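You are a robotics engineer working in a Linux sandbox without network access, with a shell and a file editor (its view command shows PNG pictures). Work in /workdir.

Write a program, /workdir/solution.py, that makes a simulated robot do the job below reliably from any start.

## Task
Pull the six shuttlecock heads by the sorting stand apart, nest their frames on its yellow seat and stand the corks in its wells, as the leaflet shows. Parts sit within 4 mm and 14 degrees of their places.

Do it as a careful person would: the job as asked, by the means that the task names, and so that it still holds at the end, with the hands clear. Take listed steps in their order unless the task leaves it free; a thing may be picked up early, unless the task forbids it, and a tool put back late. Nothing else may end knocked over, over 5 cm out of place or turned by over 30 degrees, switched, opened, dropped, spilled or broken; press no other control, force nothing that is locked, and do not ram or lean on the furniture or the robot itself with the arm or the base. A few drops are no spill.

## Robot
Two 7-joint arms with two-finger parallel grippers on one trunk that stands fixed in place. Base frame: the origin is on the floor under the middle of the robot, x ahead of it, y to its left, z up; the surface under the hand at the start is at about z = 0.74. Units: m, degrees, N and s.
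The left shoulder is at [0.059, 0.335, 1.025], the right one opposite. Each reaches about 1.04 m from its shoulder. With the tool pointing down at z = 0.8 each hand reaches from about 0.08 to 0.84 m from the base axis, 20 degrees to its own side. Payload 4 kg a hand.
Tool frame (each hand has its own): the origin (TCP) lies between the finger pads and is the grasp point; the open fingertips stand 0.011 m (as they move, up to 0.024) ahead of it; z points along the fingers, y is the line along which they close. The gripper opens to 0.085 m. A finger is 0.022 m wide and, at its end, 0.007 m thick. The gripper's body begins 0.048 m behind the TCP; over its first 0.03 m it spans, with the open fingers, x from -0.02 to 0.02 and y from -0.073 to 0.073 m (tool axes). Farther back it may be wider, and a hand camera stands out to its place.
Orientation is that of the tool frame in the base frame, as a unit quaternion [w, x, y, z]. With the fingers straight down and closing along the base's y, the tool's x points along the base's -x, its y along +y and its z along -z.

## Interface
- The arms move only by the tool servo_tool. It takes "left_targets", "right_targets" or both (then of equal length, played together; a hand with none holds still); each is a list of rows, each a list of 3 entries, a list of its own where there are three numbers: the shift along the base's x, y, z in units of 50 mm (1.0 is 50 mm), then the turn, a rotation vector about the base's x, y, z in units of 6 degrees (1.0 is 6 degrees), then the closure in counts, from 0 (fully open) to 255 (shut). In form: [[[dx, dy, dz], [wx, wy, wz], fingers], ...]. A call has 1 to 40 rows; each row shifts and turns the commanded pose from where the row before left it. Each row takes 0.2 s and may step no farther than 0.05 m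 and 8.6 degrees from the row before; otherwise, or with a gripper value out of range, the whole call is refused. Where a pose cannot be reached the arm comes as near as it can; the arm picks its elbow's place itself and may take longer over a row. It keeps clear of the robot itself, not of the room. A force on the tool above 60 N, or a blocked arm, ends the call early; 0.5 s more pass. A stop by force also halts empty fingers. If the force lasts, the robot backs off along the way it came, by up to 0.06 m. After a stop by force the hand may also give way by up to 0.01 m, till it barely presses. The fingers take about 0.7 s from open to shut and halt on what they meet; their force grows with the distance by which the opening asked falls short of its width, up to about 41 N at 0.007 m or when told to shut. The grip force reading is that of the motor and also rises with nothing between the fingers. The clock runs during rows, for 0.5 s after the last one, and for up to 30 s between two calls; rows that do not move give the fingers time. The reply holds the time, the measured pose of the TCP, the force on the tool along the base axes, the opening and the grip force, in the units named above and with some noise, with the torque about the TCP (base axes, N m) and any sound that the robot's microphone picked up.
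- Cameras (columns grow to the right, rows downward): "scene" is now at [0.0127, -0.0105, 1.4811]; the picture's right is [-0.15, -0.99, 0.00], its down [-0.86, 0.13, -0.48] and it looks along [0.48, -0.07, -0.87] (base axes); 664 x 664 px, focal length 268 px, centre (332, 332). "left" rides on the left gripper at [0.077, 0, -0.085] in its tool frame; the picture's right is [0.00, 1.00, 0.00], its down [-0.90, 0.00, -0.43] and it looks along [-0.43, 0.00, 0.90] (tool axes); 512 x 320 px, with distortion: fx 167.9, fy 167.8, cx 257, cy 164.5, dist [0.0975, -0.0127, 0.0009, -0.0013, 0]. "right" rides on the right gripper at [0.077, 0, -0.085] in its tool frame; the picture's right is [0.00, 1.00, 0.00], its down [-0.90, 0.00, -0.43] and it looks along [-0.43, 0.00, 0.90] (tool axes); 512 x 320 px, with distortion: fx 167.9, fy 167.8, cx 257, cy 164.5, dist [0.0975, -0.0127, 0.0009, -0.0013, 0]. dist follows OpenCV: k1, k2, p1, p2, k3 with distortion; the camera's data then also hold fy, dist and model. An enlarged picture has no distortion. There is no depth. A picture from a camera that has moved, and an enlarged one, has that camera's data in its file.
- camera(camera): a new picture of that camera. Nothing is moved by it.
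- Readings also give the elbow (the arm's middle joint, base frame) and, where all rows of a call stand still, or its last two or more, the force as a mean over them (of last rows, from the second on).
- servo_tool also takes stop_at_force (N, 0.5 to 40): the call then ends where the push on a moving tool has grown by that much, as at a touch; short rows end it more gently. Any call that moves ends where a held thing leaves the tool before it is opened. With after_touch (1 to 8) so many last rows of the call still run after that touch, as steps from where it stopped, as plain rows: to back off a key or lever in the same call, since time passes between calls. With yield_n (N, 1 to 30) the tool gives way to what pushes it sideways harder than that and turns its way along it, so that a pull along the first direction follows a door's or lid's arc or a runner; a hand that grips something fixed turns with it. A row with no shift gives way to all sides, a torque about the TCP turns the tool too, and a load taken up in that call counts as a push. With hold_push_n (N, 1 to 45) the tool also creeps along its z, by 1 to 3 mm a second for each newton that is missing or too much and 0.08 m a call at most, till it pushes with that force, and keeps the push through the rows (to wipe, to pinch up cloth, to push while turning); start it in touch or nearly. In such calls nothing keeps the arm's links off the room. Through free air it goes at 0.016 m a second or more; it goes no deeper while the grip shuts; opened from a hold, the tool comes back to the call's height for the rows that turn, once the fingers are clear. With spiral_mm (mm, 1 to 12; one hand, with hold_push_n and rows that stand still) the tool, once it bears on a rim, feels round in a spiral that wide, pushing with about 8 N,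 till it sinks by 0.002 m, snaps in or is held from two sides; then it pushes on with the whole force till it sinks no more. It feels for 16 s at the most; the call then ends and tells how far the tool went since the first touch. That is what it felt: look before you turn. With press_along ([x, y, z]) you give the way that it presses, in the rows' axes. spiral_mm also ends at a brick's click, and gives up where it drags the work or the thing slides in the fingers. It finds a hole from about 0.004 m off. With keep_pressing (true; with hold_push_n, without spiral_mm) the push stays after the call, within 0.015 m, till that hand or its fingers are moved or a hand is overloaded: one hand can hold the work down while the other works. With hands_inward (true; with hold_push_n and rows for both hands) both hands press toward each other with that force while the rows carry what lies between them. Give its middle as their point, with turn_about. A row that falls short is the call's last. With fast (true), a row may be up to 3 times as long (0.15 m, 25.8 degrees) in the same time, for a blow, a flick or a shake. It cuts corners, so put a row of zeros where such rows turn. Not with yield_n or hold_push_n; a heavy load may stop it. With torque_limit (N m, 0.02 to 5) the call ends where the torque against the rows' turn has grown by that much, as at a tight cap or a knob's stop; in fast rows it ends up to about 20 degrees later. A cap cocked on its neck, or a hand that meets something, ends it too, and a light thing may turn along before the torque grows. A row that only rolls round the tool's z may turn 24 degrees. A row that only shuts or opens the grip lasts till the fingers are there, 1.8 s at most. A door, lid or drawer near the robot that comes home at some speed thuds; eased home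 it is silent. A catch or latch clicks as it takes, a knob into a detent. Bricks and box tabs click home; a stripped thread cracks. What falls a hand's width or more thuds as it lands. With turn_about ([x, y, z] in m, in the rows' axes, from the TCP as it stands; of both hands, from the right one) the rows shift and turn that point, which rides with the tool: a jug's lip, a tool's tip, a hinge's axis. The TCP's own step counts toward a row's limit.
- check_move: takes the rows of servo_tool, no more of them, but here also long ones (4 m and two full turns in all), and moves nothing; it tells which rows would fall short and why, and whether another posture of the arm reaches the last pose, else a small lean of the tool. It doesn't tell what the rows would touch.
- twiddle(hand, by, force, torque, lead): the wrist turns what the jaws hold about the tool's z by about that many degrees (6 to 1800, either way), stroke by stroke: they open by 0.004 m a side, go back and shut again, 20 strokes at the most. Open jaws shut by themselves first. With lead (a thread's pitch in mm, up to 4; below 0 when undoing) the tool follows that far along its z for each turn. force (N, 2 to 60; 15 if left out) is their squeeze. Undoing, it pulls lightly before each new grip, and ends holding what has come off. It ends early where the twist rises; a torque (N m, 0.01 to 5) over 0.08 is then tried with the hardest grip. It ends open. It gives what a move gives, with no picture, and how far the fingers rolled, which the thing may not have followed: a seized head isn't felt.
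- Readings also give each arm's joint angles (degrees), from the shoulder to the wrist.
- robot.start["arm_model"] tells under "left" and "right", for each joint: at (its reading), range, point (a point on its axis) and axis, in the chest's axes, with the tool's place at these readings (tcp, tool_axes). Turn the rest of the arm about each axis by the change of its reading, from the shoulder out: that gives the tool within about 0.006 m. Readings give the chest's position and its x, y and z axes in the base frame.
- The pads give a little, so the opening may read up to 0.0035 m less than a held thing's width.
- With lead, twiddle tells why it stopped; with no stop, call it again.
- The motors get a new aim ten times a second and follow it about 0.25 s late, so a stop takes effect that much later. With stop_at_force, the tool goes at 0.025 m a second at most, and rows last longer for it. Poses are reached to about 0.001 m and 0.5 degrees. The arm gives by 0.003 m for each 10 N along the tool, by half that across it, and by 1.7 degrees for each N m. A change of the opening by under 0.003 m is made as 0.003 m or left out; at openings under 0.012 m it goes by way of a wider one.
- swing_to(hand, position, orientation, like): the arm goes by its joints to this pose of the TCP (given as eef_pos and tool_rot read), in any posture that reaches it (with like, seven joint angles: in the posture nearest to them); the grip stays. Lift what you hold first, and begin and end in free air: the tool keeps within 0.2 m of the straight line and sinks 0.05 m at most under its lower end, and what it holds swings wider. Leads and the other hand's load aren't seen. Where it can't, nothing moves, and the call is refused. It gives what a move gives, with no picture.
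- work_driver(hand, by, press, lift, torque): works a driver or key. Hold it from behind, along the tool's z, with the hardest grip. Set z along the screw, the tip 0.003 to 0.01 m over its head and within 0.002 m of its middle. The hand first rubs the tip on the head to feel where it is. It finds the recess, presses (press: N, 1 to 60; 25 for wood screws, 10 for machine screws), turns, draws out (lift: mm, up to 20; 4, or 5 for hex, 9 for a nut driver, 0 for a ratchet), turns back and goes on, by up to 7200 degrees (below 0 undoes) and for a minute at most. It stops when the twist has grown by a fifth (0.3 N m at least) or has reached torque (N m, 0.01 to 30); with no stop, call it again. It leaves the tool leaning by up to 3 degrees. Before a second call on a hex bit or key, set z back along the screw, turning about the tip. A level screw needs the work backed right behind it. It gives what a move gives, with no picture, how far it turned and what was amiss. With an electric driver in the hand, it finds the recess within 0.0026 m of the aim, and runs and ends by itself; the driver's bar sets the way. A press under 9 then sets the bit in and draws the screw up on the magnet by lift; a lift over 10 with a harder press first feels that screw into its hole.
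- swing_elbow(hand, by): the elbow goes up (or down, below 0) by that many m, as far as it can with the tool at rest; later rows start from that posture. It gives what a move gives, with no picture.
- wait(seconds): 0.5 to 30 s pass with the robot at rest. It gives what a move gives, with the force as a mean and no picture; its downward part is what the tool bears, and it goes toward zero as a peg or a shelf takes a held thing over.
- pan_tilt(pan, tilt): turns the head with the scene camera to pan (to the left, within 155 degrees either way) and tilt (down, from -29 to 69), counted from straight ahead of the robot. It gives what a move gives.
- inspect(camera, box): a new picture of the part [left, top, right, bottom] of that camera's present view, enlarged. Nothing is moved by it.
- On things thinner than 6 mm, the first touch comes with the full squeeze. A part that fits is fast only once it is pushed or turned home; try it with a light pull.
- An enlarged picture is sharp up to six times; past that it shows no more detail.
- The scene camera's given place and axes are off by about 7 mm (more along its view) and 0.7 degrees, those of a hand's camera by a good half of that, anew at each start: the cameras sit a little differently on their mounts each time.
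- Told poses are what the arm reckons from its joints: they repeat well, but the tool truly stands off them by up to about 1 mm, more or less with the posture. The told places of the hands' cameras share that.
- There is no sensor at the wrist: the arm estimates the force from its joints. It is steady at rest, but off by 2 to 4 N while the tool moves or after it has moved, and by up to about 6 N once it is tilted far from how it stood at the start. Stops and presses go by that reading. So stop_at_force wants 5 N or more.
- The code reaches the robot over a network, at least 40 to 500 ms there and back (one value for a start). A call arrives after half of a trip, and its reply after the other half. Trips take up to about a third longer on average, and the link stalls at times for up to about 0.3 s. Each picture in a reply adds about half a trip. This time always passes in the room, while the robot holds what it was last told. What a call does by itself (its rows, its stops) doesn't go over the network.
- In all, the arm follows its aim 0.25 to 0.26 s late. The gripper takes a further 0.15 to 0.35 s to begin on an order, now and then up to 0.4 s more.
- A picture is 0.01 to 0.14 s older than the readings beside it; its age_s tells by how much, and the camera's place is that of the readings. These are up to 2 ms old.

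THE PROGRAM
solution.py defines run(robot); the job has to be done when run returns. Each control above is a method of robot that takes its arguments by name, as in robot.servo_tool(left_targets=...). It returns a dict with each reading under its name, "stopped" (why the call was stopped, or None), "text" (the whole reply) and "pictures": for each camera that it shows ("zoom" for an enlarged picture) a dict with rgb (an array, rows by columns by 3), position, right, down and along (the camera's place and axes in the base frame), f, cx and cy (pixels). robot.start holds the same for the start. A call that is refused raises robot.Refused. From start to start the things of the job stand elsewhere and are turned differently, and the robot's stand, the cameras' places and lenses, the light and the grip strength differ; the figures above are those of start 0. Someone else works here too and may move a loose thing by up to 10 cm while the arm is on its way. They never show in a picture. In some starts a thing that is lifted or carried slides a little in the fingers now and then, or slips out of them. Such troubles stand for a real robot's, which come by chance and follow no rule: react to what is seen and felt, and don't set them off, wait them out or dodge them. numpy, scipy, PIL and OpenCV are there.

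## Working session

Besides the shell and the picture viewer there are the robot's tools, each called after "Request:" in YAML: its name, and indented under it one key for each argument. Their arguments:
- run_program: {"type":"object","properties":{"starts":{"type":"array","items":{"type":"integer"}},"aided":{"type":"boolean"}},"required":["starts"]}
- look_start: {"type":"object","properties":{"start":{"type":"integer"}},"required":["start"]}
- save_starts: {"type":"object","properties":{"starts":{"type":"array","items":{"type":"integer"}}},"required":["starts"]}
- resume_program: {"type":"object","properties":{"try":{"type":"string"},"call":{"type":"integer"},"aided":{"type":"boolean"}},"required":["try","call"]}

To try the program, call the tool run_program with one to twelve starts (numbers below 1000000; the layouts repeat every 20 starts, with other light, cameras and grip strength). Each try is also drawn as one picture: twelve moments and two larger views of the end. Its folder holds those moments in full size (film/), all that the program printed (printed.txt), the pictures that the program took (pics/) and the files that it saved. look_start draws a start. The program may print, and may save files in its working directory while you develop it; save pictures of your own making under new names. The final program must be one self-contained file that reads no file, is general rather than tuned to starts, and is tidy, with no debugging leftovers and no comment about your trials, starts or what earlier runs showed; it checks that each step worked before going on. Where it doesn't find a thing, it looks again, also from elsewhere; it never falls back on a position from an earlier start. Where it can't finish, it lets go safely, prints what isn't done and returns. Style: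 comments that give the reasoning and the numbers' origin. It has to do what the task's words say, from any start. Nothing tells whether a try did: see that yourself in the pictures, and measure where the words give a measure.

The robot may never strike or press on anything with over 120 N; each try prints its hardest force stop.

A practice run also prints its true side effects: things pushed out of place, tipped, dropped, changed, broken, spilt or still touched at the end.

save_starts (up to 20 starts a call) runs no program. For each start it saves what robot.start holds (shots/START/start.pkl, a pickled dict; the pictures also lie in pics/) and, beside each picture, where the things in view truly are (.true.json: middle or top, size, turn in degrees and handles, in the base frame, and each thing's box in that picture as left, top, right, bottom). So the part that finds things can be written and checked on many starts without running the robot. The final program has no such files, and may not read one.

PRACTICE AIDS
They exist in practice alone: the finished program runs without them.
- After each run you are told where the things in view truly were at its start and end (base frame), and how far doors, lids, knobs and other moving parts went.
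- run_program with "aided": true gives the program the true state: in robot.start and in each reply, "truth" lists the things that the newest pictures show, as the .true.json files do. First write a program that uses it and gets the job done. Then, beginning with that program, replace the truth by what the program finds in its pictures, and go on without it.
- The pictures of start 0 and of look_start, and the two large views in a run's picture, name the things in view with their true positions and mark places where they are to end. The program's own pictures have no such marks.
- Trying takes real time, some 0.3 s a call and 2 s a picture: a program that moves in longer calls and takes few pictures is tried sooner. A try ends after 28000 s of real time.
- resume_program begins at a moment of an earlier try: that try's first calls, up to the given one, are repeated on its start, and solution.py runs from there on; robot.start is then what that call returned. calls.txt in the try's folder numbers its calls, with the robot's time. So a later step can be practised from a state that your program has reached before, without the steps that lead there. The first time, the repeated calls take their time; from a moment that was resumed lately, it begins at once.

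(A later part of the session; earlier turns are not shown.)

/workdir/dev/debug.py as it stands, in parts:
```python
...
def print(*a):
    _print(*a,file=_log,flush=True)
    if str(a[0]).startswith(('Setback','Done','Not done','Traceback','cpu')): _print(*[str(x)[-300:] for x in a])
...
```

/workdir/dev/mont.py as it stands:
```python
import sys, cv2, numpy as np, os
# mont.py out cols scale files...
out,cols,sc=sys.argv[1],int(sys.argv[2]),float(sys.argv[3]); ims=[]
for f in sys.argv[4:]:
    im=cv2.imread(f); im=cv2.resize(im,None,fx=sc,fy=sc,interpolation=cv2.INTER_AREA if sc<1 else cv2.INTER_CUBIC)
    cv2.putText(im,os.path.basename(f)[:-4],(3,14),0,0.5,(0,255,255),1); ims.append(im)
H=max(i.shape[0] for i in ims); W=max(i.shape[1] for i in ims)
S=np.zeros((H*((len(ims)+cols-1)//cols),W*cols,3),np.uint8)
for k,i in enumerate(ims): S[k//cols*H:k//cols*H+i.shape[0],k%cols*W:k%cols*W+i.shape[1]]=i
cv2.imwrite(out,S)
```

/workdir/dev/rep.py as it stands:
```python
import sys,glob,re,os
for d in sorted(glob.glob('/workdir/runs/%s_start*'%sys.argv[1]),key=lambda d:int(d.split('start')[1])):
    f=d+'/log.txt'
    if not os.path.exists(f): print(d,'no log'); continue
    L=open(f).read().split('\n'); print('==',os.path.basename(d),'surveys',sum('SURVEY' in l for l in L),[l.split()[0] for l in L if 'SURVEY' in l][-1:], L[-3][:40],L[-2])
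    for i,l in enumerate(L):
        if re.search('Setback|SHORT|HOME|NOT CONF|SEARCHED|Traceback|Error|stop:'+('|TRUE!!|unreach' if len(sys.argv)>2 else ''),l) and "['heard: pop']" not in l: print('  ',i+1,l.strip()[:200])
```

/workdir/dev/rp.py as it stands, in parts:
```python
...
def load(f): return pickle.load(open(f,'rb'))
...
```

Request:
run_program:
  starts: [77007,8308,13313,104,2000,3001,4002,5003,6005,7006,8012,9014]

```text
start 77007: the program ran to its end; ended at 982 s after 501 calls; force stops 0; side effects: none; picture: runs/021_start77007/film.png
truly, at the start (base frame, m): used cork middle [0.561, 0.185, 0.753], turned -25.0 degrees; used frame middle [0.585, 0.174, 0.757], turned -25.0 degrees; used cork middle [0.281, 0.08, 0.753], turned 83.0 degrees; used frame middle [0.284, 0.105, 0.757], turned 83.0 degrees; used cork middle [0.27, -0.032, 0.753], turned -41.0 degrees; used frame middle [0.29, -0.049, 0.757], turned -41.0 degrees; used cork middle [0.366, -0.052, 0.753], turned -92.0 degrees; used frame middle [0.365, -0.078, 0.757], turned -92.0 degrees; used cork middle [0.28, -0.188, 0.753], turned 51.0 degrees; used frame middle [0.297, -0.168, 0.757], turned 51.0 degrees; used cork middle [0.521, -0.228, 0.753], turned -48.0 degrees; used frame middle [0.539, -0.247, 0.757], turned -48.0 degrees; setting cone middle [0.45, 0.375, 0.775], turned 90.0 degrees; setting cone middle [0.375, 0.375, 0.775], turned 90.0 degrees; setting cone middle [0.52, 0.415, 0.775], turned 90.0 degrees; setting cone middle [0.45, 0.45, 0.775], turned 90.0 degrees
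truly, at the end (base frame, m): used cork middle [0.493, -0.045, 0.759], turned 86.0 degrees; used frame middle [0.47, 0.022, 0.771], turned -121.0 degrees; used cork middle [0.446, -0.141, 0.759], turned -90.0 degrees; used frame middle [0.47, 0.023, 0.821], turned -101.0 degrees; used cork middle [0.446, -0.093, 0.759], turned -91.0 degrees; used frame middle [0.47, 0.022, 0.78], turned -98.0 degrees; used cork middle [0.445, -0.045, 0.76], turned -95.0 degrees; used frame middle [0.47, 0.022, 0.8], turned -102.0 degrees; used cork middle [0.495, -0.092, 0.759], turned -170.0 degrees; used frame middle [0.47, 0.023, 0.81], turned -99.0 degrees; used cork middle [0.494, -0.141, 0.76], turned 170.0 degrees; used frame middle [0.47, 0.022, 0.79], turned 100.0 degrees; red thumb nut middle [0.39, -0.6, 0.864], turned -90.0 degrees; setting cone middle [0.45, 0.45, 0.775], turned 90.0 degrees; setting cone middle [0.375, 0.45, 0.775], turned 90.0 degrees; drive wheel middle [0.39, -0.659, 0.814], turned -90.0 degrees
Done: six frames are nested on the seat, and a cork stands in each well.
cpu 33

start 8308: the program ran to its end; ended at 885 s after 498 calls; force stops 0; side effects: none; picture: runs/021_start8308/film.png
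truly, at the start (base frame, m): used cork middle [0.417, 0.301, 0.753], turned -30.0 degrees; used frame middle [0.439, 0.288, 0.757], turned -30.0 degrees; used cork middle [0.433, 0.181, 0.753], turned 44.0 degrees; used frame middle [0.452, 0.199, 0.757], turned 44.0 degrees; used cork middle [0.384, 0.029, 0.753], turned -101.0 degrees; used frame middle [0.379, 0.004, 0.757], turned -101.0 degrees; used cork middle [0.307, 0.001, 0.753], turned -109.0 degrees; used frame middle [0.299, -0.023, 0.757], turned -109.0 degrees; used cork middle [0.346, -0.198, 0.753], turned 69.0 degrees; used frame middle [0.355, -0.174, 0.757], turned 69.0 degrees; used cork middle [0.443, -0.176, 0.753], turned -35.0 degrees; used frame middle [0.464, -0.191, 0.757], turned -35.0 degrees; setting cone middle [0.45, 0.475, 0.775], turned 90.0 degrees; setting cone middle [0.375, 0.475, 0.775], turned 90.0 degrees; leaflet middle [0.702, -0.013, 0.873], turned -80.0 degrees; setting cone middle [0.52, 0.515, 0.775], turned 90.0 degrees
truly, at the end (base frame, m): used cork middle [0.494, -0.04, 0.759], turned -171.0 degrees; used frame middle [0.47, 0.122, 0.798], turned -100.0 degrees; used cork middle [0.446, 0.055, 0.759], turned -98.0 degrees; used frame middle [0.47, 0.122, 0.808], turned -99.0 degrees; used cork middle [0.493, 0.007, 0.76], turned -168.0 degrees; used frame middle [0.47, 0.123, 0.788], turned 99.0 degrees; used cork middle [0.446, -0.04, 0.759], turned 90.0 degrees; used frame middle [0.47, 0.123, 0.781], turned 99.0 degrees; used cork middle [0.493, 0.056, 0.76], turned -156.0 degrees; used frame middle [0.47, 0.122, 0.819], turned -99.0 degrees; used cork middle [0.446, 0.008, 0.759], turned 80.0 degrees; used frame middle [0.47, 0.122, 0.771], turned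 106.0 degrees; red thumb nut middle [0.39, -0.5, 0.864], turned -90.0 degrees; wheel guard middle [0.39, -0.6, 0.86], turned -90.0 degrees; drive wheel middle [0.39, -0.559, 0.814], turned -90.0 degrees; setting cone middle [0.45, 0.475, 0.775], turned 90.0 degrees
Done: six frames are nested on the seat, and a cork stands in each well.
cpu 33

start 13313: the program ran to its end; ended at 1064 s after 521 calls; force stops 0; side effects: none; picture: runs/021_start13313/film.png
truly, at the start (base frame, m): used cork middle [0.576, 0.31, 0.753], turned -65.0 degrees; used frame middle [0.587, 0.287, 0.757], turned -65.0 degrees; used cork middle [0.425, 0.236, 0.753], turned 48.0 degrees; used frame middle [0.443, 0.255, 0.757], turned 48.0 degrees; used cork middle [0.516, 0.175, 0.753], turned -68.0 degrees; used frame middle [0.526, 0.15, 0.757], turned -68.0 degrees; used cork middle [0.506, 0.048, 0.753], turned -124.0 degrees; used frame middle [0.492, 0.027, 0.757], turned -124.0 degrees; used cork middle [0.467, -0.084, 0.753], turned 22.0 degrees; used frame middle [0.491, -0.074, 0.757], turned 22.0 degrees; used cork middle [0.64, -0.072, 0.753], turned -14.0 degrees; used frame middle [0.665, -0.078, 0.757], turned -14.0 degrees; scrap tray middle [0.49, -0.31, 0.755], turned -90.0 degrees; setting cone middle [0.525, 0.525, 0.775], turned 90.0 degrees; red thumb nut middle [0.54, -0.45, 0.864], turned -90.0 degrees; red speed band middle [0.435, 0.584, 0.759], turned 90.0 degrees
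truly, at the end (base frame, m): used cork middle [0.596, 0.009, 0.759], turned -71.0 degrees; used frame middle [0.62, 0.172, 0.771], turned -105.0 degrees; used cork middle [0.596, 0.105, 0.759], turned -95.0 degrees; used frame middle [0.62, 0.171, 0.8], turned -107.0 degrees; used cork middle [0.596, 0.057, 0.759], turned -91.0 degrees; used frame middle [0.62, 0.172, 0.781], turned -130.0 degrees; used cork middle [0.644, 0.105, 0.759], turned 176.0 degrees; used frame middle [0.62, 0.172, 0.811], turned -105.0 degrees; used cork middle [0.644, 0.01, 0.759], turned -169.0 degrees; used frame middle [0.62, 0.172, 0.821], turned -105.0 degrees; used cork middle [0.644, 0.056, 0.759], turned -80.0 degrees; used frame middle [0.62, 0.172, 0.791], turned 20.0 degrees; red thumb nut middle [0.54, -0.45, 0.864], turned -90.0 degrees; wheel guard middle [0.54, -0.55, 0.86], turned -90.0 degrees; drive wheel middle [0.54, -0.509, 0.814], turned -90.0 degrees; drive wheel middle [0.54, -0.591, 0.814], turned -90.0 degrees
Setback: the frame met something above its place.
Done: six frames are nested on the seat, and a cork stands in each well.
cpu 33

start 104: the program ran to its end; ended at 962 s after 496 calls; force stops 0; side effects: none; picture: runs/021_start104/film.png
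truly, at the start (base frame, m): used cork middle [0.495, 0.265, 0.753], turned -49.0 degrees; used frame middle [0.512, 0.245, 0.757], turned -49.0 degrees; used cork middle [0.419, 0.279, 0.753], turned 103.0 degrees; used frame middle [0.413, 0.304, 0.757], turned 103.0 degrees; used cork middle [0.306, 0.182, 0.753], turned -85.0 degrees; used frame middle [0.308, 0.156, 0.757], turned -85.0 degrees; used cork middle [0.449, 0.066, 0.753], turned -97.0 degrees; used frame middle [0.446, 0.04, 0.757], turned -97.0 degrees; used cork middle [0.41, -0.072, 0.753], turned 63.0 degrees; used frame middle [0.422, -0.049, 0.757], turned 63.0 degrees; used cork middle [0.604, -0.028, 0.753], turned -49.0 degrees; used frame middle [0.621, -0.047, 0.757], turned -49.0 degrees; setting cone middle [0.5, 0.525, 0.775], turned 90.0 degrees; setting cone middle [0.425, 0.525, 0.775], turned 90.0 degrees; setting cone middle [0.57, 0.565, 0.775], turned 90.0 degrees; setting cone middle [0.5, 0.6, 0.775], turned 90.0 degrees
truly, at the end (base frame, m): used cork middle [0.544, 0.105, 0.76], turned -152.0 degrees; used frame middle [0.52, 0.173, 0.791], turned -100.0 degrees; used cork middle [0.495, 0.057, 0.759], turned -170.0 degrees; used frame middle [0.52, 0.173, 0.821], turned -100.0 degrees; used cork middle [0.496, 0.009, 0.759], turned 90.0 degrees; used frame middle [0.52, 0.172, 0.781], turned 100.0 degrees; used cork middle [0.496, 0.105, 0.759], turned 144.0 degrees; used frame middle [0.52, 0.173, 0.8], turned 88.0 degrees; used cork middle [0.544, 0.01, 0.76], turned -169.0 degrees; used frame middle [0.52, 0.172, 0.81], turned -100.0 degrees; used cork middle [0.544, 0.056, 0.759], turned -131.0 degrees; used frame middle [0.52, 0.173, 0.771], turned 105.0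 degrees; red thumb nut middle [0.44, -0.45, 0.864], turned -90.0 degrees; wheel guard middle [0.44, -0.55, 0.86], turned -90.0 degrees; drive wheel middle [0.44, -0.509, 0.814], turned -90.0 degrees; drive wheel middle [0.44, -0.591, 0.814], turned -90.0 degrees
Done: six frames are nested on the seat, and a cork stands in each well.
cpu 33

start 2000: the program ran to its end; ended at 903 s after 500 calls; force stops 0; side effects: none; picture: runs/021_start2000/film.png
truly, at the start (base frame, m): used cork middle [0.43, 0.195, 0.753], turned -63.0 degrees; used frame middle [0.442, 0.171, 0.757], turned -63.0 degrees; used cork middle [0.321, 0.098, 0.753], turned 97.0 degrees; used frame middle [0.318, 0.124, 0.757], turned 97.0 degrees; used cork middle [0.338, 0.013, 0.753], turned -54.0 degrees; used frame middle [0.354, -0.008, 0.757], turned -54.0 degrees; used cork middle [0.256, -0.084, 0.753], turned -71.0 degrees; used frame middle [0.265, -0.109, 0.757], turned -71.0 degrees; used cork middle [0.327, -0.24, 0.753], turned 72.0 degrees; used frame middle [0.335, -0.215, 0.757], turned 72.0 degrees; used cork middle [0.516, -0.271, 0.753], turned -77.0 degrees; used frame middle [0.522, -0.297, 0.757], turned -77.0 degrees; setting cone middle [0.45, 0.375, 0.775], turned 90.0 degrees; setting cone middle [0.375, 0.375, 0.775], turned 90.0 degrees; leaflet middle [0.698, 0.0, 0.873], turned -74.0 degrees; setting cone middle [0.52, 0.415, 0.775], turned 90.0 degrees
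truly, at the end (base frame, m): used cork middle [0.446, -0.044, 0.759], turned 154.0 degrees; used frame middle [0.471, 0.022, 0.822], turned 100.0 degrees; used cork middle [0.446, -0.14, 0.759], turned 170.0 degrees; used frame middle [0.47, 0.022, 0.781], turned 99.0 degrees; used cork middle [0.494, -0.044, 0.76], turned 112.0 degrees; used frame middle [0.47, 0.023, 0.791], turned 98.0 degrees; used cork middle [0.494, -0.141, 0.759], turned 170.0 degrees; used frame middle [0.47, 0.023, 0.801], turned 102.0 degrees; used cork middle [0.446, -0.092, 0.76], turned -172.0 degrees; used frame middle [0.47, 0.023, 0.771], turned -80.0 degrees; used cork middle [0.494, -0.092, 0.76], turned -160.0 degrees; used frame middle [0.47, 0.022, 0.812], turned 101.0 degrees; red thumb nut middle [0.39, -0.6, 0.864], turned -90.0 degrees; setting cone middle [0.45, 0.45, 0.775], turned 90.0 degrees; setting cone middle [0.375, 0.45, 0.775], turned 90.0 degrees; drive wheel middle [0.39, -0.659, 0.814], turned -90.0 degrees
Done: six frames are nested on the seat, and a cork stands in each well.
cpu 33

start 3001: the program ran to its end; ended at 871 s after 494 calls; force stops 0; side effects: none; picture: runs/021_start3001/film.png
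truly, at the start (base frame, m): used cork middle [0.457, 0.207, 0.753], turned -36.0 degrees; used frame middle [0.478, 0.192, 0.757], turned -36.0 degrees; used cork middle [0.39, -0.004, 0.753], turned 92.0 degrees; used frame middle [0.389, 0.022, 0.757], turned 92.0 degrees; used cork middle [0.316, 0.113, 0.753], turned -102.0 degrees; used frame middle [0.311, 0.087, 0.757], turned -102.0 degrees; used cork middle [0.343, -0.053, 0.753], turned -86.0 degrees; used frame middle [0.344, -0.079, 0.757], turned -86.0 degrees; used cork middle [0.285, -0.221, 0.753], turned 47.0 degrees; used frame middle [0.303, -0.202, 0.757], turned 47.0 degrees; used cork middle [0.485, -0.181, 0.753], turned -74.0 degrees; used frame middle [0.492, -0.206, 0.757], turned -74.0 degrees; leaflet middle [0.686, -0.047, 0.873], turned -73.0 degrees; setting cone middle [0.45, 0.375, 0.775], turned 90.0 degrees; setting cone middle [0.52, 0.415, 0.775], turned 90.0 degrees; setting cone middle [0.375, 0.375, 0.775], turned 90.0 degrees
truly, at the end (base frame, m): used cork middle [0.494, -0.044, 0.76], turned -156.0 degrees; used frame middle [0.47, 0.022, 0.81], turned -100.0 degrees; used cork middle [0.494, -0.092, 0.76], turned 170.0 degrees; used frame middle [0.47, 0.022, 0.801], turned -78.0 degrees; used cork middle [0.446, -0.142, 0.759], turned 169.0 degrees; used frame middle [0.47, 0.022, 0.82], turned 102.0 degrees; used cork middle [0.493, -0.141, 0.76], turned 170.0 degrees; used frame middle [0.47, 0.022, 0.791], turned 101.0 degrees; used cork middle [0.446, -0.093, 0.759], turned -180.0 degrees; used frame middle [0.47, 0.022, 0.781], turned -102.0 degrees; used cork middle [0.446, -0.045, 0.759], turned 154.0 degrees; used frame middle [0.47, 0.022, 0.771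], turned 79.0 degrees; red thumb nut middle [0.39, -0.6, 0.864], turned -90.0 degrees; setting cone middle [0.45, 0.45, 0.775], turned 90.0 degrees; setting cone middle [0.375, 0.45, 0.775], turned 90.0 degrees; drive wheel middle [0.39, -0.659, 0.814], turned -90.0 degrees
Done: six frames are nested on the seat, and a cork stands in each well.
cpu 33

start 4002: the program ran to its end; ended at 1001 s after 503 calls; force stops 0; side effects: none; picture: runs/021_start4002/film.png
truly, at the start (base frame, m): used cork middle [0.543, 0.141, 0.753], turned -74.0 degrees; used frame middle [0.55, 0.116, 0.757], turned -74.0 degrees; used cork middle [0.47, 0.022, 0.753], turned 77.0 degrees; used frame middle [0.476, 0.047, 0.757], turned 77.0 degrees; used cork middle [0.393, -0.078, 0.753], turned -46.0 degrees; used frame middle [0.411, -0.097, 0.757], turned -46.0 degrees; used cork middle [0.457, -0.163, 0.753], turned -110.0 degrees; used frame middle [0.448, -0.188, 0.757], turned -110.0 degrees; used cork middle [0.367, -0.269, 0.753], turned 87.0 degrees; used frame middle [0.368, -0.243, 0.757], turned 87.0 degrees; used cork middle [0.439, -0.302, 0.753], turned -34.0 degrees; used frame middle [0.46, -0.316, 0.757], turned -34.0 degrees; scrap tray middle [0.44, -0.51, 0.755], turned -90.0 degrees; setting cone middle [0.475, 0.325, 0.775], turned 90.0 degrees; setting cone middle [0.55, 0.325, 0.775], turned 90.0 degrees; leaflet middle [0.795, 0.022, 0.873], turned -103.0 degrees
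truly, at the end (base frame, m): used cork middle [0.546, -0.191, 0.759], turned -150.0 degrees; used frame middle [0.57, -0.028, 0.788], turned -100.0 degrees; used cork middle [0.593, -0.095, 0.759], turned -165.0 degrees; used frame middle [0.57, -0.027, 0.819], turned -159.0 degrees; used cork middle [0.594, -0.19, 0.759], turned 109.0 degrees; used frame middle [0.569, -0.028, 0.798], turned 101.0 degrees; used cork middle [0.546, -0.095, 0.759], turned 155.0 degrees; used frame middle [0.57, -0.028, 0.771], turned 101.0 degrees; used cork middle [0.546, -0.143, 0.759], turned -65.0 degrees; used frame middle [0.57, -0.028, 0.781], turned -121.0 degrees; used cork middle [0.594, -0.142, 0.759], turned 110.0 degrees; used frame middle [0.57, -0.027, 0.809], turned 99.0 degrees; red thumb nut middle [0.49, -0.65, 0.864], turned -90.0 degrees; green speed band middle [0.385, 0.48, 0.759], turned 90.0 degrees; blue speed band middle [0.385, 0.432, 0.759], turned 90.0 degrees; setting cone middle [0.475, 0.4, 0.775], turned 90.0 degrees
Done: six frames are nested on the seat, and a cork stands in each well.
cpu 34

start 5003: the program ran to its end; ended at 980 s after 531 calls; force stops 0; side effects: none; picture: runs/021_start5003/film.png
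truly, at the start (base frame, m): used cork middle [0.5, 0.093, 0.753], turned -14.0 degrees; used frame middle [0.525, 0.086, 0.757], turned -14.0 degrees; used cork middle [0.424, 0.188, 0.753], turned 56.0 degrees; used frame middle [0.438, 0.209, 0.757], turned 56.0 degrees; used cork middle [0.257, 0.034, 0.753], turned -61.0 degrees; used frame middle [0.269, 0.011, 0.757], turned -61.0 degrees; used cork middle [0.35, -0.017, 0.753], turned -97.0 degrees; used frame middle [0.346, -0.043, 0.757], turned -97.0 degrees; used cork middle [0.345, -0.178, 0.753], turned 62.0 degrees; used frame middle [0.357, -0.155, 0.757], turned 62.0 degrees; used cork middle [0.484, -0.228, 0.753], turned -33.0 degrees; used frame middle [0.506, -0.242, 0.757], turned -33.0 degrees; setting cone middle [0.45, 0.375, 0.775], turned 90.0 degrees; setting cone middle [0.52, 0.415, 0.775], turned 90.0 degrees; setting cone middle [0.375, 0.375, 0.775], turned 90.0 degrees; setting cone middle [0.45, 0.45, 0.775], turned 90.0 degrees
truly, at the end (base frame, m): used cork middle [0.493, -0.141, 0.76], turned 170.0 degrees; used frame middle [0.47, 0.022, 0.81], turned 100.0 degrees; used cork middle [0.446, -0.141, 0.759], turned -170.0 degrees; used frame middle [0.47, 0.022, 0.771], turned -139.0 degrees; used cork middle [0.494, -0.092, 0.759], turned 169.0 degrees; used frame middle [0.47, 0.022, 0.791], turned 100.0 degrees; used cork middle [0.446, -0.045, 0.759], turned 154.0 degrees; used frame middle [0.47, 0.022, 0.781], turned 102.0 degrees; used cork middle [0.446, -0.093, 0.759], turned -150.0 degrees; used frame middle [0.47, 0.022, 0.801], turned -102.0 degrees; used cork middle [0.494, -0.045, 0.759], turned 124.0 degrees; used frame middle [0.47, 0.022, 0.821],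 turned 100.0 degrees; red thumb nut middle [0.39, -0.6, 0.864], turned -90.0 degrees; setting cone middle [0.45, 0.45, 0.775], turned 90.0 degrees; setting cone middle [0.375, 0.45, 0.775], turned 90.0 degrees; drive wheel middle [0.39, -0.659, 0.814], turned -90.0 degrees
Done: six frames are nested on the seat, and a cork stands in each well.
cpu 38

start 6005: the program ran to its end; ended at 889 s after 497 calls; force stops 0; side effects: none; picture: runs/021_start6005/film.png
truly, at the start (base frame, m): used cork middle [0.566, 0.271, 0.753], turned -70.0 degrees; used frame middle [0.575, 0.246, 0.757], turned -70.0 degrees; used cork middle [0.475, 0.221, 0.753], turned 62.0 degrees; used frame middle [0.488, 0.244, 0.757], turned 62.0 degrees; used cork middle [0.397, 0.137, 0.753], turned -101.0 degrees; used frame middle [0.392, 0.112, 0.757], turned -101.0 degrees; used cork middle [0.431, -0.067, 0.753], turned -66.0 degrees; used frame middle [0.441, -0.091, 0.757], turned -66.0 degrees; used cork middle [0.433, -0.277, 0.753], turned 80.0 degrees; used frame middle [0.438, -0.251, 0.757], turned 80.0 degrees; used cork middle [0.615, -0.178, 0.753], turned -68.0 degrees; used frame middle [0.625, -0.202, 0.757], turned -68.0 degrees; setting cone middle [0.5, 0.425, 0.775], turned 90.0 degrees; setting cone middle [0.425, 0.425, 0.775], turned 90.0 degrees; setting cone middle [0.57, 0.465, 0.775], turned 90.0 degrees; setting cone middle [0.5, 0.5, 0.775], turned 90.0 degrees
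truly, at the end (base frame, m): used cork middle [0.544, 0.005, 0.759], turned 94.0 degrees; used frame middle [0.519, 0.072, 0.78], turned -121.0 degrees; used cork middle [0.496, -0.043, 0.759], turned -90.0 degrees; used frame middle [0.519, 0.072, 0.771], turned -99.0 degrees; used cork middle [0.496, 0.004, 0.759], turned 133.0 degrees; used frame middle [0.52, 0.072, 0.801], turned 100.0 degrees; used cork middle [0.544, -0.044, 0.76], turned 169.0 degrees; used frame middle [0.52, 0.072, 0.811], turned 100.0 degrees; used cork middle [0.543, -0.092, 0.759], turned 165.0 degrees; used frame middle [0.52, 0.072, 0.822], turned 100.0 degrees; used cork middle [0.496, -0.091, 0.76], turned 89.0 degrees; used frame middle [0.519, 0.072, 0.79], turned 100.0 degrees; red thumb nut middle [0.44, -0.55, 0.864], turned -90.0 degrees; wheel guard middle [0.44, -0.65, 0.86], turned -90.0 degrees; drive wheel middle [0.44, -0.609, 0.814], turned -90.0 degrees; setting cone middle [0.425, 0.5, 0.775], turned 90.0 degrees
Done: six frames are nested on the seat, and a cork stands in each well.
cpu 33

start 7006: the program ran to its end; ended at 988 s after 497 calls; force stops 0; side effects: none; picture: runs/021_start7006/film.png
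truly, at the start (base frame, m): used cork middle [0.468, 0.11, 0.753], turned -82.0 degrees; used frame middle [0.472, 0.085, 0.757], turned -82.0 degrees; used cork middle [0.362, 0.107, 0.753], turned 38.0 degrees; used frame middle [0.382, 0.123, 0.757], turned 38.0 degrees; used cork middle [0.315, 0.033, 0.753], turned -105.0 degrees; used frame middle [0.308, 0.008, 0.757], turned -105.0 degrees; used cork middle [0.308, -0.127, 0.753], turned -138.0 degrees; used frame middle [0.288, -0.144, 0.757], turned -138.0 degrees; used cork middle [0.33, -0.247, 0.753], turned 40.0 degrees; used frame middle [0.35, -0.231, 0.757], turned 40.0 degrees; used cork middle [0.579, -0.225, 0.753], turned -25.0 degrees; used frame middle [0.602, -0.236, 0.757], turned -25.0 degrees; leaflet middle [0.706, 0.025, 0.873], turned -94.0 degrees; setting cone middle [0.45, 0.325, 0.775], turned 90.0 degrees; setting cone middle [0.375, 0.325, 0.775], turned 90.0 degrees; scrap tray middle [0.34, -0.51, 0.755], turned -90.0 degrees
truly, at the end (base frame, m): used cork middle [0.446, -0.191, 0.759], turned 95.0 degrees; used frame middle [0.47, -0.027, 0.82], turned 100.0 degrees; used cork middle [0.493, -0.19, 0.759], turned -162.0 degrees; used frame middle [0.47, -0.027, 0.801], turned 99.0 degrees; used cork middle [0.493, -0.143, 0.76], turned -170.0 degrees; used frame middle [0.469, -0.027, 0.79], turned 101.0 degrees; used cork middle [0.445, -0.143, 0.76], turned -109.0 degrees; used frame middle [0.47, -0.027, 0.771], turned -97.0 degrees; used cork middle [0.447, -0.095, 0.759], turned -135.0 degrees; used frame middle [0.47, -0.028, 0.781], turned -102.0 degrees; used cork middle [0.494, -0.095, 0.759], turned 87.0 degrees; used frame middle [0.47, -0.027, 0.81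], turned -102.0 degrees; red thumb nut middle [0.39, -0.65, 0.864], turned -90.0 degrees; setting cone middle [0.45, 0.4, 0.775], turned 90.0 degrees; setting cone middle [0.375, 0.4, 0.775], turned 90.0 degrees; scrap tray middle [0.34, -0.51, 0.755], turned -90.0 degrees
Done: six frames are nested on the seat, and a cork stands in each well.
cpu 33

start 8012: the program ran to its end; ended at 958 s after 499 calls; force stops 0; side effects: none; picture: runs/021_start8012/film.png
truly, at the start (base frame, m): used cork middle [0.555, 0.126, 0.753], turned -71.0 degrees; used frame middle [0.564, 0.101, 0.757], turned -71.0 degrees; used cork middle [0.298, 0.057, 0.753], turned 34.0 degrees; used frame middle [0.319, 0.071, 0.757], turned 34.0 degrees; used cork middle [0.333, -0.045, 0.753], turned -57.0 degrees; used frame middle [0.347, -0.067, 0.757], turned -57.0 degrees; used cork middle [0.336, -0.153, 0.753], turned -114.0 degrees; used frame middle [0.325, -0.177, 0.757], turned -114.0 degrees; used cork middle [0.405, -0.224, 0.753], turned 57.0 degrees; used frame middle [0.419, -0.202, 0.757], turned 57.0 degrees; used cork middle [0.438, -0.296, 0.753], turned -22.0 degrees; used frame middle [0.462, -0.306, 0.757], turned -22.0 degrees; leaflet middle [0.704, -0.174, 0.873], turned -98.0 degrees; setting cone middle [0.5, 0.325, 0.775], turned 90.0 degrees; setting cone middle [0.425, 0.325, 0.775], turned 90.0 degrees; setting cone middle [0.57, 0.365, 0.775], turned 90.0 degrees
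truly, at the end (base frame, m): used cork middle [0.496, -0.191, 0.759], turned -80.0 degrees; used frame middle [0.519, -0.027, 0.8], turned -101.0 degrees; used cork middle [0.544, -0.19, 0.759], turned 131.0 degrees; used frame middle [0.52, -0.027, 0.82], turned 99.0 degrees; used cork middle [0.543, -0.095, 0.76], turned 95.0 degrees; used frame middle [0.52, -0.027, 0.809], turned 101.0 degrees; used cork middle [0.496, -0.142, 0.759], turned -171.0 degrees; used frame middle [0.52, -0.027, 0.771], turned -105.0 degrees; used cork middle [0.544, -0.142, 0.759], turned -169.0 degrees; used frame middle [0.52, -0.027, 0.781], turned -101.0 degrees; used cork middle [0.496, -0.095, 0.759], turned 155.0 degrees; used frame middle [0.519, -0.027, 0.79], turned 101.0 degrees; red thumb nut middle [0.44, -0.65, 0.864], turned -90.0 degrees; setting cone middle [0.425, 0.4, 0.775], turned 90.0 degrees; green speed band middle [0.335, 0.48, 0.759], turned 90.0 degrees; setting cone middle [0.5, 0.4, 0.775], turned 90.0 degrees
Done: six frames are nested on the seat, and a cork stands in each well.
cpu 32

start 9014: the program ran to its end; ended at 1079 s after 524 calls; force stops 0; side effects: none; picture: runs/021_start9014/film.png
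truly, at the start (base frame, m): used cork middle [0.57, 0.093, 0.753], turned -45.0 degrees; used frame middle [0.589, 0.075, 0.757], turned -45.0 degrees; used cork middle [0.453, 0.099, 0.753], turned 74.0 degrees; used frame middle [0.46, 0.124, 0.757], turned 74.0 degrees; used cork middle [0.467, 0.006, 0.753], turned -43.0 degrees; used frame middle [0.486, -0.012, 0.757], turned -43.0 degrees; used cork middle [0.512, -0.107, 0.753], turned -109.0 degrees; used frame middle [0.504, -0.132, 0.757], turned -109.0 degrees; used cork middle [0.494, -0.246, 0.753], turned 85.0 degrees; used frame middle [0.497, -0.22, 0.757], turned 85.0 degrees; used cork middle [0.6, -0.295, 0.753], turned -56.0 degrees; used frame middle [0.615, -0.316, 0.757], turned -56.0 degrees; setting cone middle [0.525, 0.325, 0.775], turned 90.0 degrees; setting cone middle [0.6, 0.325, 0.775], turned 90.0 degrees; scrap tray middle [0.49, -0.51, 0.755], turned -90.0 degrees; red speed band middle [0.435, 0.384, 0.759], turned 90.0 degrees
truly, at the end (base frame, m): used cork middle [0.596, -0.142, 0.759], turned -139.0 degrees; used frame middle [0.619, -0.028, 0.8], turned -101.0 degrees; used cork middle [0.596, -0.096, 0.759], turned -107.0 degrees; used frame middle [0.619, -0.028, 0.771], turned -102.0 degrees; used cork middle [0.644, -0.095, 0.759], turned 124.0 degrees; used frame middle [0.619, -0.028, 0.81], turned 102.0 degrees; used cork middle [0.644, -0.19, 0.759], turned 89.0 degrees; used frame middle [0.619, -0.028, 0.78], turned 100.0 degrees; used cork middle [0.644, -0.142, 0.759], turned 96.0 degrees; used frame middle [0.619, -0.028, 0.791], turned 101.0 degrees; used cork middle [0.596, -0.19, 0.759], turned 70.0 degrees; used frame middle [0.619, -0.027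, 0.821], turned 101.0 degrees; red thumb nut middle [0.54, -0.65, 0.864], turned -90.0 degrees; green speed band middle [0.435, 0.48, 0.759], turned 90.0 degrees; blue speed band middle [0.435, 0.432, 0.759], turned 90.0 degrees; red speed band middle [0.435, 0.384, 0.759], turned 90.0 degrees
Done: six frames are nested on the seat, and a cork stands in each well.
cpu 33
```

```bash
cd /workdir/dev; python rep.py 021 | grep -v "^== .*surveys 25"; for n in 8308 4002; do echo; grep -E "down .* frame|SURVEY 1[3-9]" ../runs/021_start$n/log.txt | tail -13 | sed 's/c0:0...//g' | cut -c1-150; done
```

```text
   30 HOME posture right [-65.7, 25.3, -63.6, 92.1, 22.8, 77.2, -22.2] -> [-65.7, 25.3, -63.6, 92.1, 22.8, 77.2, -22.2] 0.0
   65 HOME posture right [25.4, 21.7, 67.6, 95.5, -21.2, 76.9, 24.3] -> [25.4, 21.7, 67.6, 95.5, -21.2, 76.9, 24.3] 0.0
== 021_start5003 surveys 26 ['t979'] Done: six frames are nested on the seat, cpu 38
   1 HOME posture left [118.6, -17.9, 131.7, 94.8, 13.8, 73.6, -11.0] -> [-21.4, 13.7, 1.2, 93.8, -0.3, 72.4, 1.4] 6.8999999999999995
   51 HOME posture left [25.9, 21.1, 66.6, 95.8, -19.8, 76.1, 22.8] -> [25.9, 21.1, 66.6, 95.8, -19.8, 76.1, 22.8] 0.0
   68 HOME posture left [27.7, 24.0, 72.3, 95.2, -23.2, 78.4, 26.2] -> [27.7, 24.0, 72.3, 95.2, -23.2, 78.4, 26.2] 0.0
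   81 HOME posture left [22.2, 20.0, 61.7, 95.0, -18.5, 76.3, 21.2] -> [22.2, 20.0, 61.7, 95.0, -18.5, 76.3, 21.2] 0.0
   109 NOT CONFIRMED sF0.31 #29
   110 NOT CONFIRMED rF0.31 #30
   116 NOT CONFIRMED sF0.08 #32
   117 NOT CONFIRMED rF0.08 #33
   123 NOT CONFIRMED sF0.07 #35
   124 NOT CONFIRMED rF0.07 #36
   130 NOT CONFIRMED sF0.08 #38
   131 NOT CONFIRMED rF0.08 #39
   137 NOT CONFIRMED sF0.07 #41
   138 NOT CONFIRMED rF0.07 #42
   144 NOT CONFIRMED sF0.09 #44
   145 NOT CONFIRMED rF0.09 #45
   151 NOT CONFIRMED sF0.06 #47
   152 NOT CONFIRMED rF0.06 #48
   158 NOT CONFIRMED sF0.08 #50
   159 NOT CONFIRMED rF0.08 #51
   165 NOT CONFIRMED sF0.07 #53
   166 NOT CONFIRMED rF0.07 #54
== 021_start13313 surveys 26 ['t1063'] Done: six frames are nested on the seat, cpu 33
   1 HOME posture left [119.0, -17.6, 132.6, 95.0, 13.3, 73.3, -10.6] -> [-21.2, 13.5, 1.5, 94.0, -0.4, 72.4, 1.5] 7.199999999999999
   38 HOME posture right [23.3, 19.9, 62.1, 95.5, -18.1, 75.5, 20.8] -> [23.3, 19.9, 62.1, 95.5, -18.1, 75.5, 20.8] 0.0
   53 HOME posture right [27.6, 23.7, 72.1, 95.3, -23.1, 78.0, 26.6] -> [27.6, 23.7, 72.1, 95.3, -23.1, 78.0, 26.6] 0.0
   61 HOME posture left [-64.4, 23.7, -60.6, 92.5, 21.3, 76.3, -20.5] -> [-64.4, 23.7, -60.6, 92.5, 21.3, 76.3, -20.5] 0.0
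   84 HOME posture right [25.7, 21.8, 67.0, 95.2, -20.3, 76.7, 23.3] -> [25.7, 21.8, 67.0, 95.2, -20.3, 76.7, 23.3] 0.0
   101 Setback: the frame met something above its place.
   104 HOME posture left [-63.8, 23.9, -60.1, 92.2, 21.3, 76.7, -20.5] -> [-63.8, 23.9, -60.1, 92.2, 21.3, 76.7, -20.5] 0.0
   110 HOME posture left [-64.6, 23.8, -60.9, 92.4, 21.4, 76.2, -20.6] -> [-64.6, 23.8, -60.9, 92.4, 21.4, 76.2, -20.6] 0.0
   116 HOME posture left [-64.4, 23.8, -60.2, 92.9, 21.0, 75.6, -20.5] -> [-64.4, 23.8, -60.2, 92.9, 21.0, 75.6, -20.5] 0.0
   127 HOME posture left [-64.3, 23.8, -60.3, 92.2, 20.8, 76.3, -20.4] -> [-64.3, 23.8, -60.3, 92.2, 20.8, 76.3, -20.4] 0.0
   148 HOME posture right [23.3, 19.9, 62.8, 95.3, -18.3, 75.8, 21.1] -> [23.3, 19.9, 62.8, 95.3, -18.3, 75.8, 21.1] 0.0
   154 HOME posture right [21.9, 19.4, 60.7, 96.0, -17.9, 74.9, 20.3] -> [21.9, 19.4, 60.7, 96.0, -17.9, 74.9, 20.3] 0.0
   1 HOME posture left [117.1, -17.7, 129.9, 95.3, 14.2, 73.5, -11.2] -> [-20.8, 13.5, 1.8, 94.0, -0.4, 72.4, 1.5] 7.1000000000000005
   38 HOME posture right [21.8, 19.5, 60.9, 95.1, -17.8, 76.0, 20.9] -> [21.8, 19.5, 60.9, 95.1, -17.8, 76.0, 20.9] 0.0
   53 HOME posture right [27.4, 23.4, 71.5, 95.2, -22.8, 78.1, 26.4] -> [27.4, 23.4, 71.5, 95.2, -22.8, 78.1, 26.4] 0.0
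   82 HOME posture right [24.2, 21.1, 64.7, 95.0, -19.5, 76.9, 22.3] -> [24.2, 21.1, 64.7, 95.0, -19.5, 76.9, 22.3] 0.0

t598 SURVEY 13       f0:0.66 f0:0.64 f0:0.60 f0:0.59 f0:0.56 f0:0.55 nested 0 wells 0 
  down right frame m[470.6 122.2 770.5] t0 h174 q0.61 low 750.5 lean 2 [-11.5, -11.5]
t624 SURVEY 14       f0:0.66 f0:0.61 f0:0.59 f0:0.57 f0:0.55 nested 1 wells 0 sF0.88
  down left frame m[469.7 122.5 779.4] t0 h108 q0.46 low 759.3 lean 2 None
t646 SURVEY 15       f0:0.60 f0:0.59 f0:0.56 f0:0.55 nested 2 wells 0 sF0.81
  down right frame m[470.  123.5 791.3] t0 h-97 q0.62 low 771.2 lean 2 None
t669 SURVEY 16       f0:0.61 f0:0.59 f0:0.56 nested 3 wells 0 sF0.85
  down left frame m[469.9 123.  800.3] t0 h10 q0.50 low 780.3 lean 2 None
t690 SURVEY 17       f0:0.59 f0:0.57 nested 4 wells 0 sF0.87
  down left frame m[471.5 124.3 809.2] t0 h-114 q0.46 low 789.2 lean 2 None
t713 SURVEY 18       f0:0.56 nested 5 wells 0 sF0.89
  down right frame m[470.1 123.2 818.7] t0 h-66 q0.58 low 798.6 lean 2 None
t737 SURVEY 19       nested 6 wells 0 sF0.88

t659 SURVEY 13       f0:0.63 f0:0.61 f0:0.60 f0:0.60 f0:0.60 f0:0.53 nested 0 wells 0 
  down right frame m[570.7 -29.  770.5] t0 h-37 q0.61 low 750.5 lean 2 [-11.4, -11.5]
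t687 SURVEY 14       f0:0.63 f0:0.60 f0:0.60 f0:0.59 f0:0.54 nested 1 wells 0 sF0.84
  down left frame m[569.6 -26.3 781.6] t0 h-179 q0.51 low 761.6 lean 3 None
t714 SURVEY 15       f0:0.63 f0:0.61 f0:0.60 f0:0.59 nested 2 wells 0 sF0.85
  down left frame m[569.5 -26.8 790.5] t0 h78 q0.58 low 770.5 lean 3 None
t743 SURVEY 16       f0:0.60 f0:0.60 f0:0.60 nested 3 wells 0 sF0.88
  down left frame m[568.8 -27.2 800.4] t0 h65 q0.51 low 780.4 lean 2 None
t770 SURVEY 17       f0:0.60 f0:0.59 nested 4 wells 0 sF0.87
  down right frame m[569.7 -27.6 809.1] t0 h-16 q0.51 low 789.1 lean 2 None
t798 SURVEY 18       f0:0.59 nested 5 wells 0 sF0.90
  down right frame m[569.9 -27.8 819. ] t0 h167 q0.55 low 798.9 lean 2 None
t825 SURVEY 19       nested 6 wells 0 sF0.89
```

```bash
cd /workdir; ls start0 start0/pics pics | head -40; python - <<'EOF'
import json
t=json.load(open('/workdir/shots/0/pics/000_scene.true.json')); print(t.keys())
for k in t:
    if k!='things': print(k,t[k])
print(set(x['name'] for x in t['things'])); print(set(k for x in t['things'] for k in x))
EOF
```

```text
pics:

start0:
pics

start0/pics:
000_left.json
000_left.png
000_right.json
000_right.png
000_scene.json
000_scene.png
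dict_keys(['time_s', 'things'])
time_s 0.0
{'used cork', 'leaflet', 'used frame', 'setting cone'}
{'centre', 'box', 'yaw', 'name', 'size', 'foot_top_z', 'tilt'}
```

```bash
cd /workdir; ls runs/021_start8308 runs/021_start8308/film | head -60 | tr '\n' ' '; cat start0/pics/000_scene.json | head -30 | tr -d '\n '; python -c "
from PIL import Image
print(Image.open('runs/021_start8308/film.png').size, Image.open('start0/pics/000_scene.png').size)"
```

```text
runs/021_start8308: calls.txt exam001.pkl exam002.pkl exam003.pkl exam004.pkl exam005.pkl exam006.pkl exam007.pkl exam008.pkl exam009.pkl exam010.pkl exam011.pkl exam012.pkl exam013.pkl exam014.pkl exam015.pkl exam016.pkl exam017.pkl exam018.pkl exam019.pkl exam020.pkl exam021.pkl exam022.pkl exam023.pkl exam024.pkl exam025.pkl exam026.pkl exam027.pkl exam028.pkl exam029.pkl exam030.pkl exam031.pkl exam032.pkl exam033.pkl exam034.pkl exam035.pkl exam036.pkl film film.png log.txt map01.png map02.png map03.png map04.png map05.png map06.png map07.png map08.png map09.png map10.png map11.png map12.png map13.png map14.png map15.png map16.png map17.png map18.png map19.png {"position":[0.0127,-0.0105,1.4811],"right":[-0.1508,-0.9886,0.0],"down":[-0.8646,0.1319,-0.4849],"along":[0.4794,-0.0731,-0.8746],"f":268.1,"cx":332.0,"cy":332.0,"age_s":0.043}(1280, 1000) (664, 664)
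```

View /workdir/runs/021_start8308/film.png

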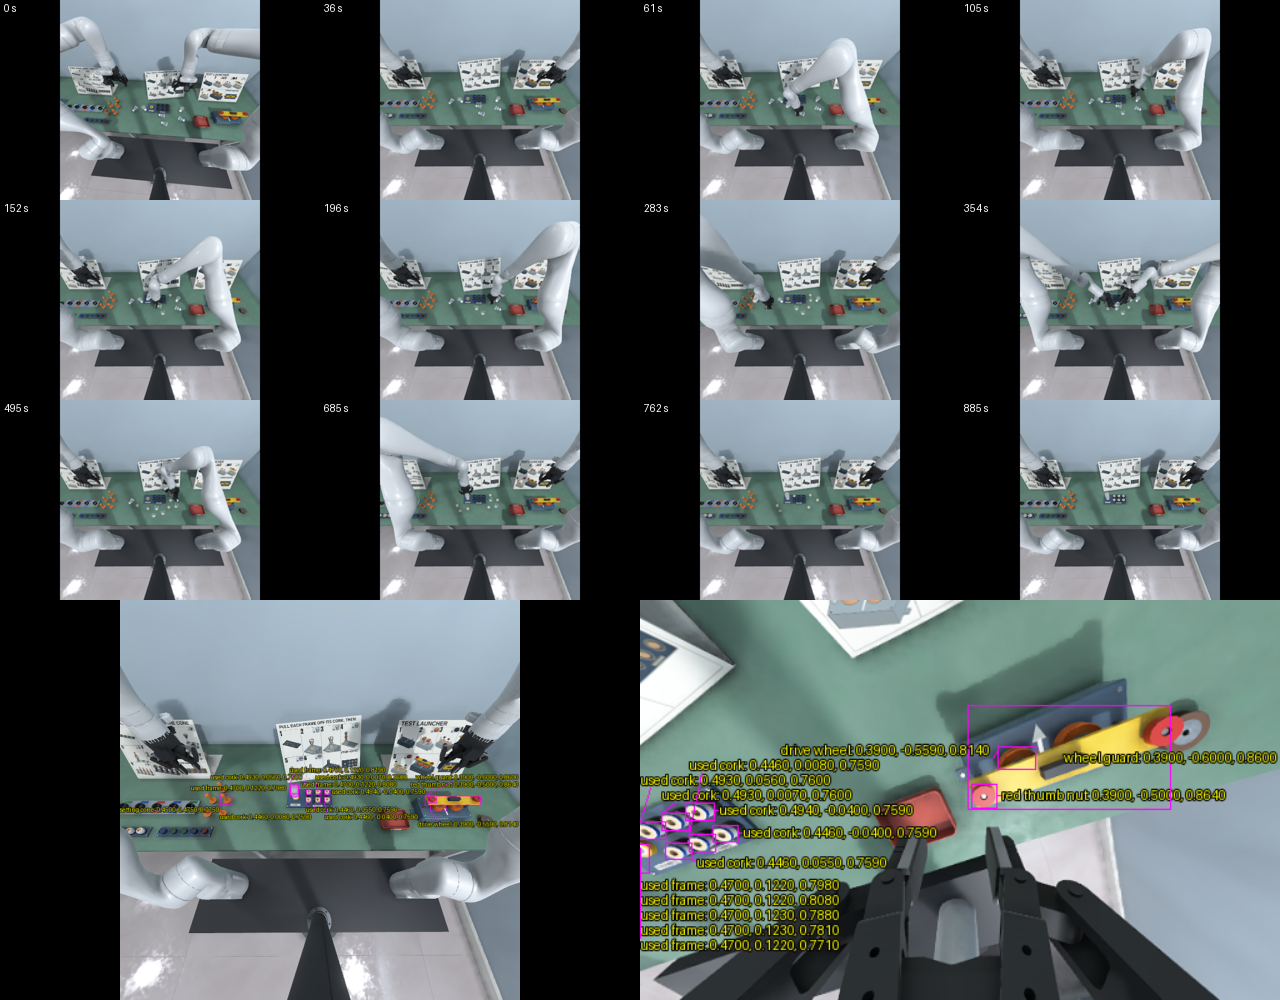

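```bash
cd /workdir; ls dev | tr '\n' ' '; echo; ls runs | sed 's/_start.*//' | uniq -c | tr '\n' ' '; ls runs/001_start0/pics | grep png | tr '\n' ' '; ls runs/002_start0/pics | grep png | tr '\n' ' '
```

```text
build.sh cal1.py cal2.py cal3.py cal4.py debug.py e1.py e2.py e3.py e4.py e5.py e6.py e7.py e8.py ed.py final.py inj.py lib0.py m.png m2.png mont.py rep.py rp.py sheet.png sheet.py src src_bak1 src_bak2 t1.py t10.py t11.py t12.py t13.py t2.py t3.py t4.py t5.py t6.py t7.py t8.py t9.py tk.py tp.py tv1.py tv2.py vis.py 
      1 002       1 003       1 004       1 005       1 006      12 007       1 008       1 009       1 010       1 011       2 012       2 013       2 014       6 015       8 016       7 017       8 018      12 019      12 021 000_left.png 000_right.png 000_scene.png 001_zoom.png 002_zoom.png 003_zoom.png 004_zoom.png 006_zoom.png 007_zoom.png 008_zoom.png 009_zoom.png 010_zoom.png 011_zoom.png ls: cannot access 'runs/001_start0/pics': No such file or directory
```

```bash
cd /workdir/dev; cat e1.py | head -40; python mont.py m.png 3 0.45 ../runs/002_start0/pics/00[1-4]_zoom.png ../runs/002_start0/pics/00[67]_zoom.png
```

```text
def run(robot):
    b=Bot(robot)
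    print(type(robot.start['truth']), str(robot.start['truth'])[:600])
    b.mv('right',[0.35,-0.35,1.0],down())
    b.mv('left',[0.45,0.04,0.95],down())
    b.pic('left','a0')
    b.mv('left',[0.47,0.03,0.83],down())
    r=b.pic('left','a1'); print(r['text']); print(r.keys())
    b.zoom('left',[0.46,0.03,0.75],0.05,'a2')
    b.zoom('left',[0.46,-0.09,0.75],0.1,'a3')
    b.mv('left',[0.50,-0.09,0.83],down())
    b.zoom('left',[0.46,-0.09,0.75],0.1,'a4')
    b.mv('left',[0.40,0.11,0.82],down())
    b.zoom('left',[0.32,0.115,0.755],0.06,'a5')
    b.mv('left',[0.36,0.11,0.80],down())
    b.zoom('left',[0.32,0.115,0.755],0.06,'a6')
    b.mv('left',[0.32,0.12,0.80],down(0,0))
    b.zoom('left',[0.32,0.115,0.755],0.06,'a7')
    b.mv('left',[0.32,0.13,0.80],down(-83,0))
    b.zoom('left',[0.32,0.115,0.755],0.06,'a8')
    b.mv('left',[0.32,0.14,0.80],down(-83,25))
    b.zoom('left',[0.32,0.115,0.755],0.06,'a9')
    b.mv('left',[0.32,0.14,0.9],down(-83,0))
    for g in (50,100,150,175,200,230,255):
        b.mv('left',g=g,hold=3)
        b.pic('left','g%d'%g)
```

View /workdir/dev/m.png

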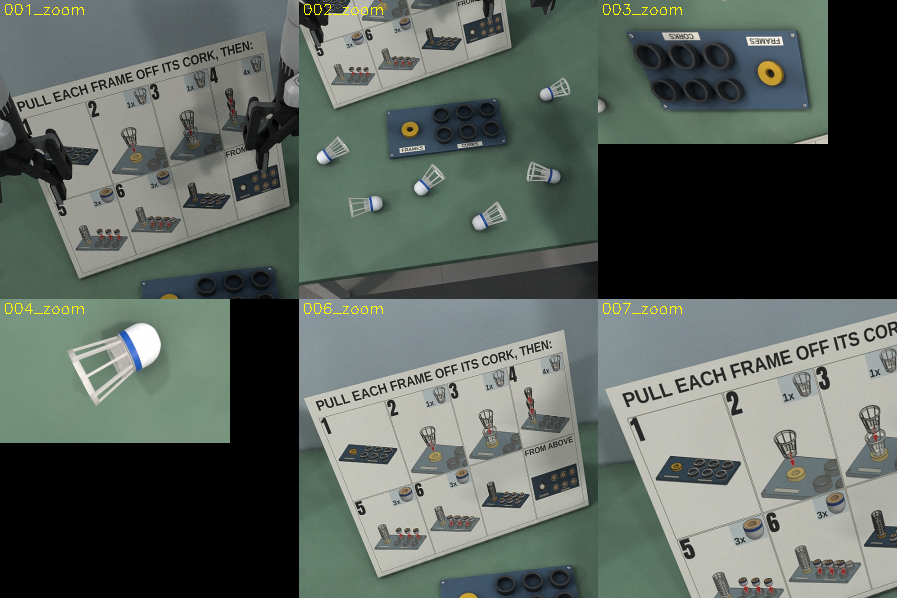

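```bash
cd /workdir/dev; python mont.py m.png 2 0.9 ../runs/002_start0/pics/00[89]_zoom.png ../runs/002_start0/pics/01[01]_zoom.png
```

```text
(no output)
```

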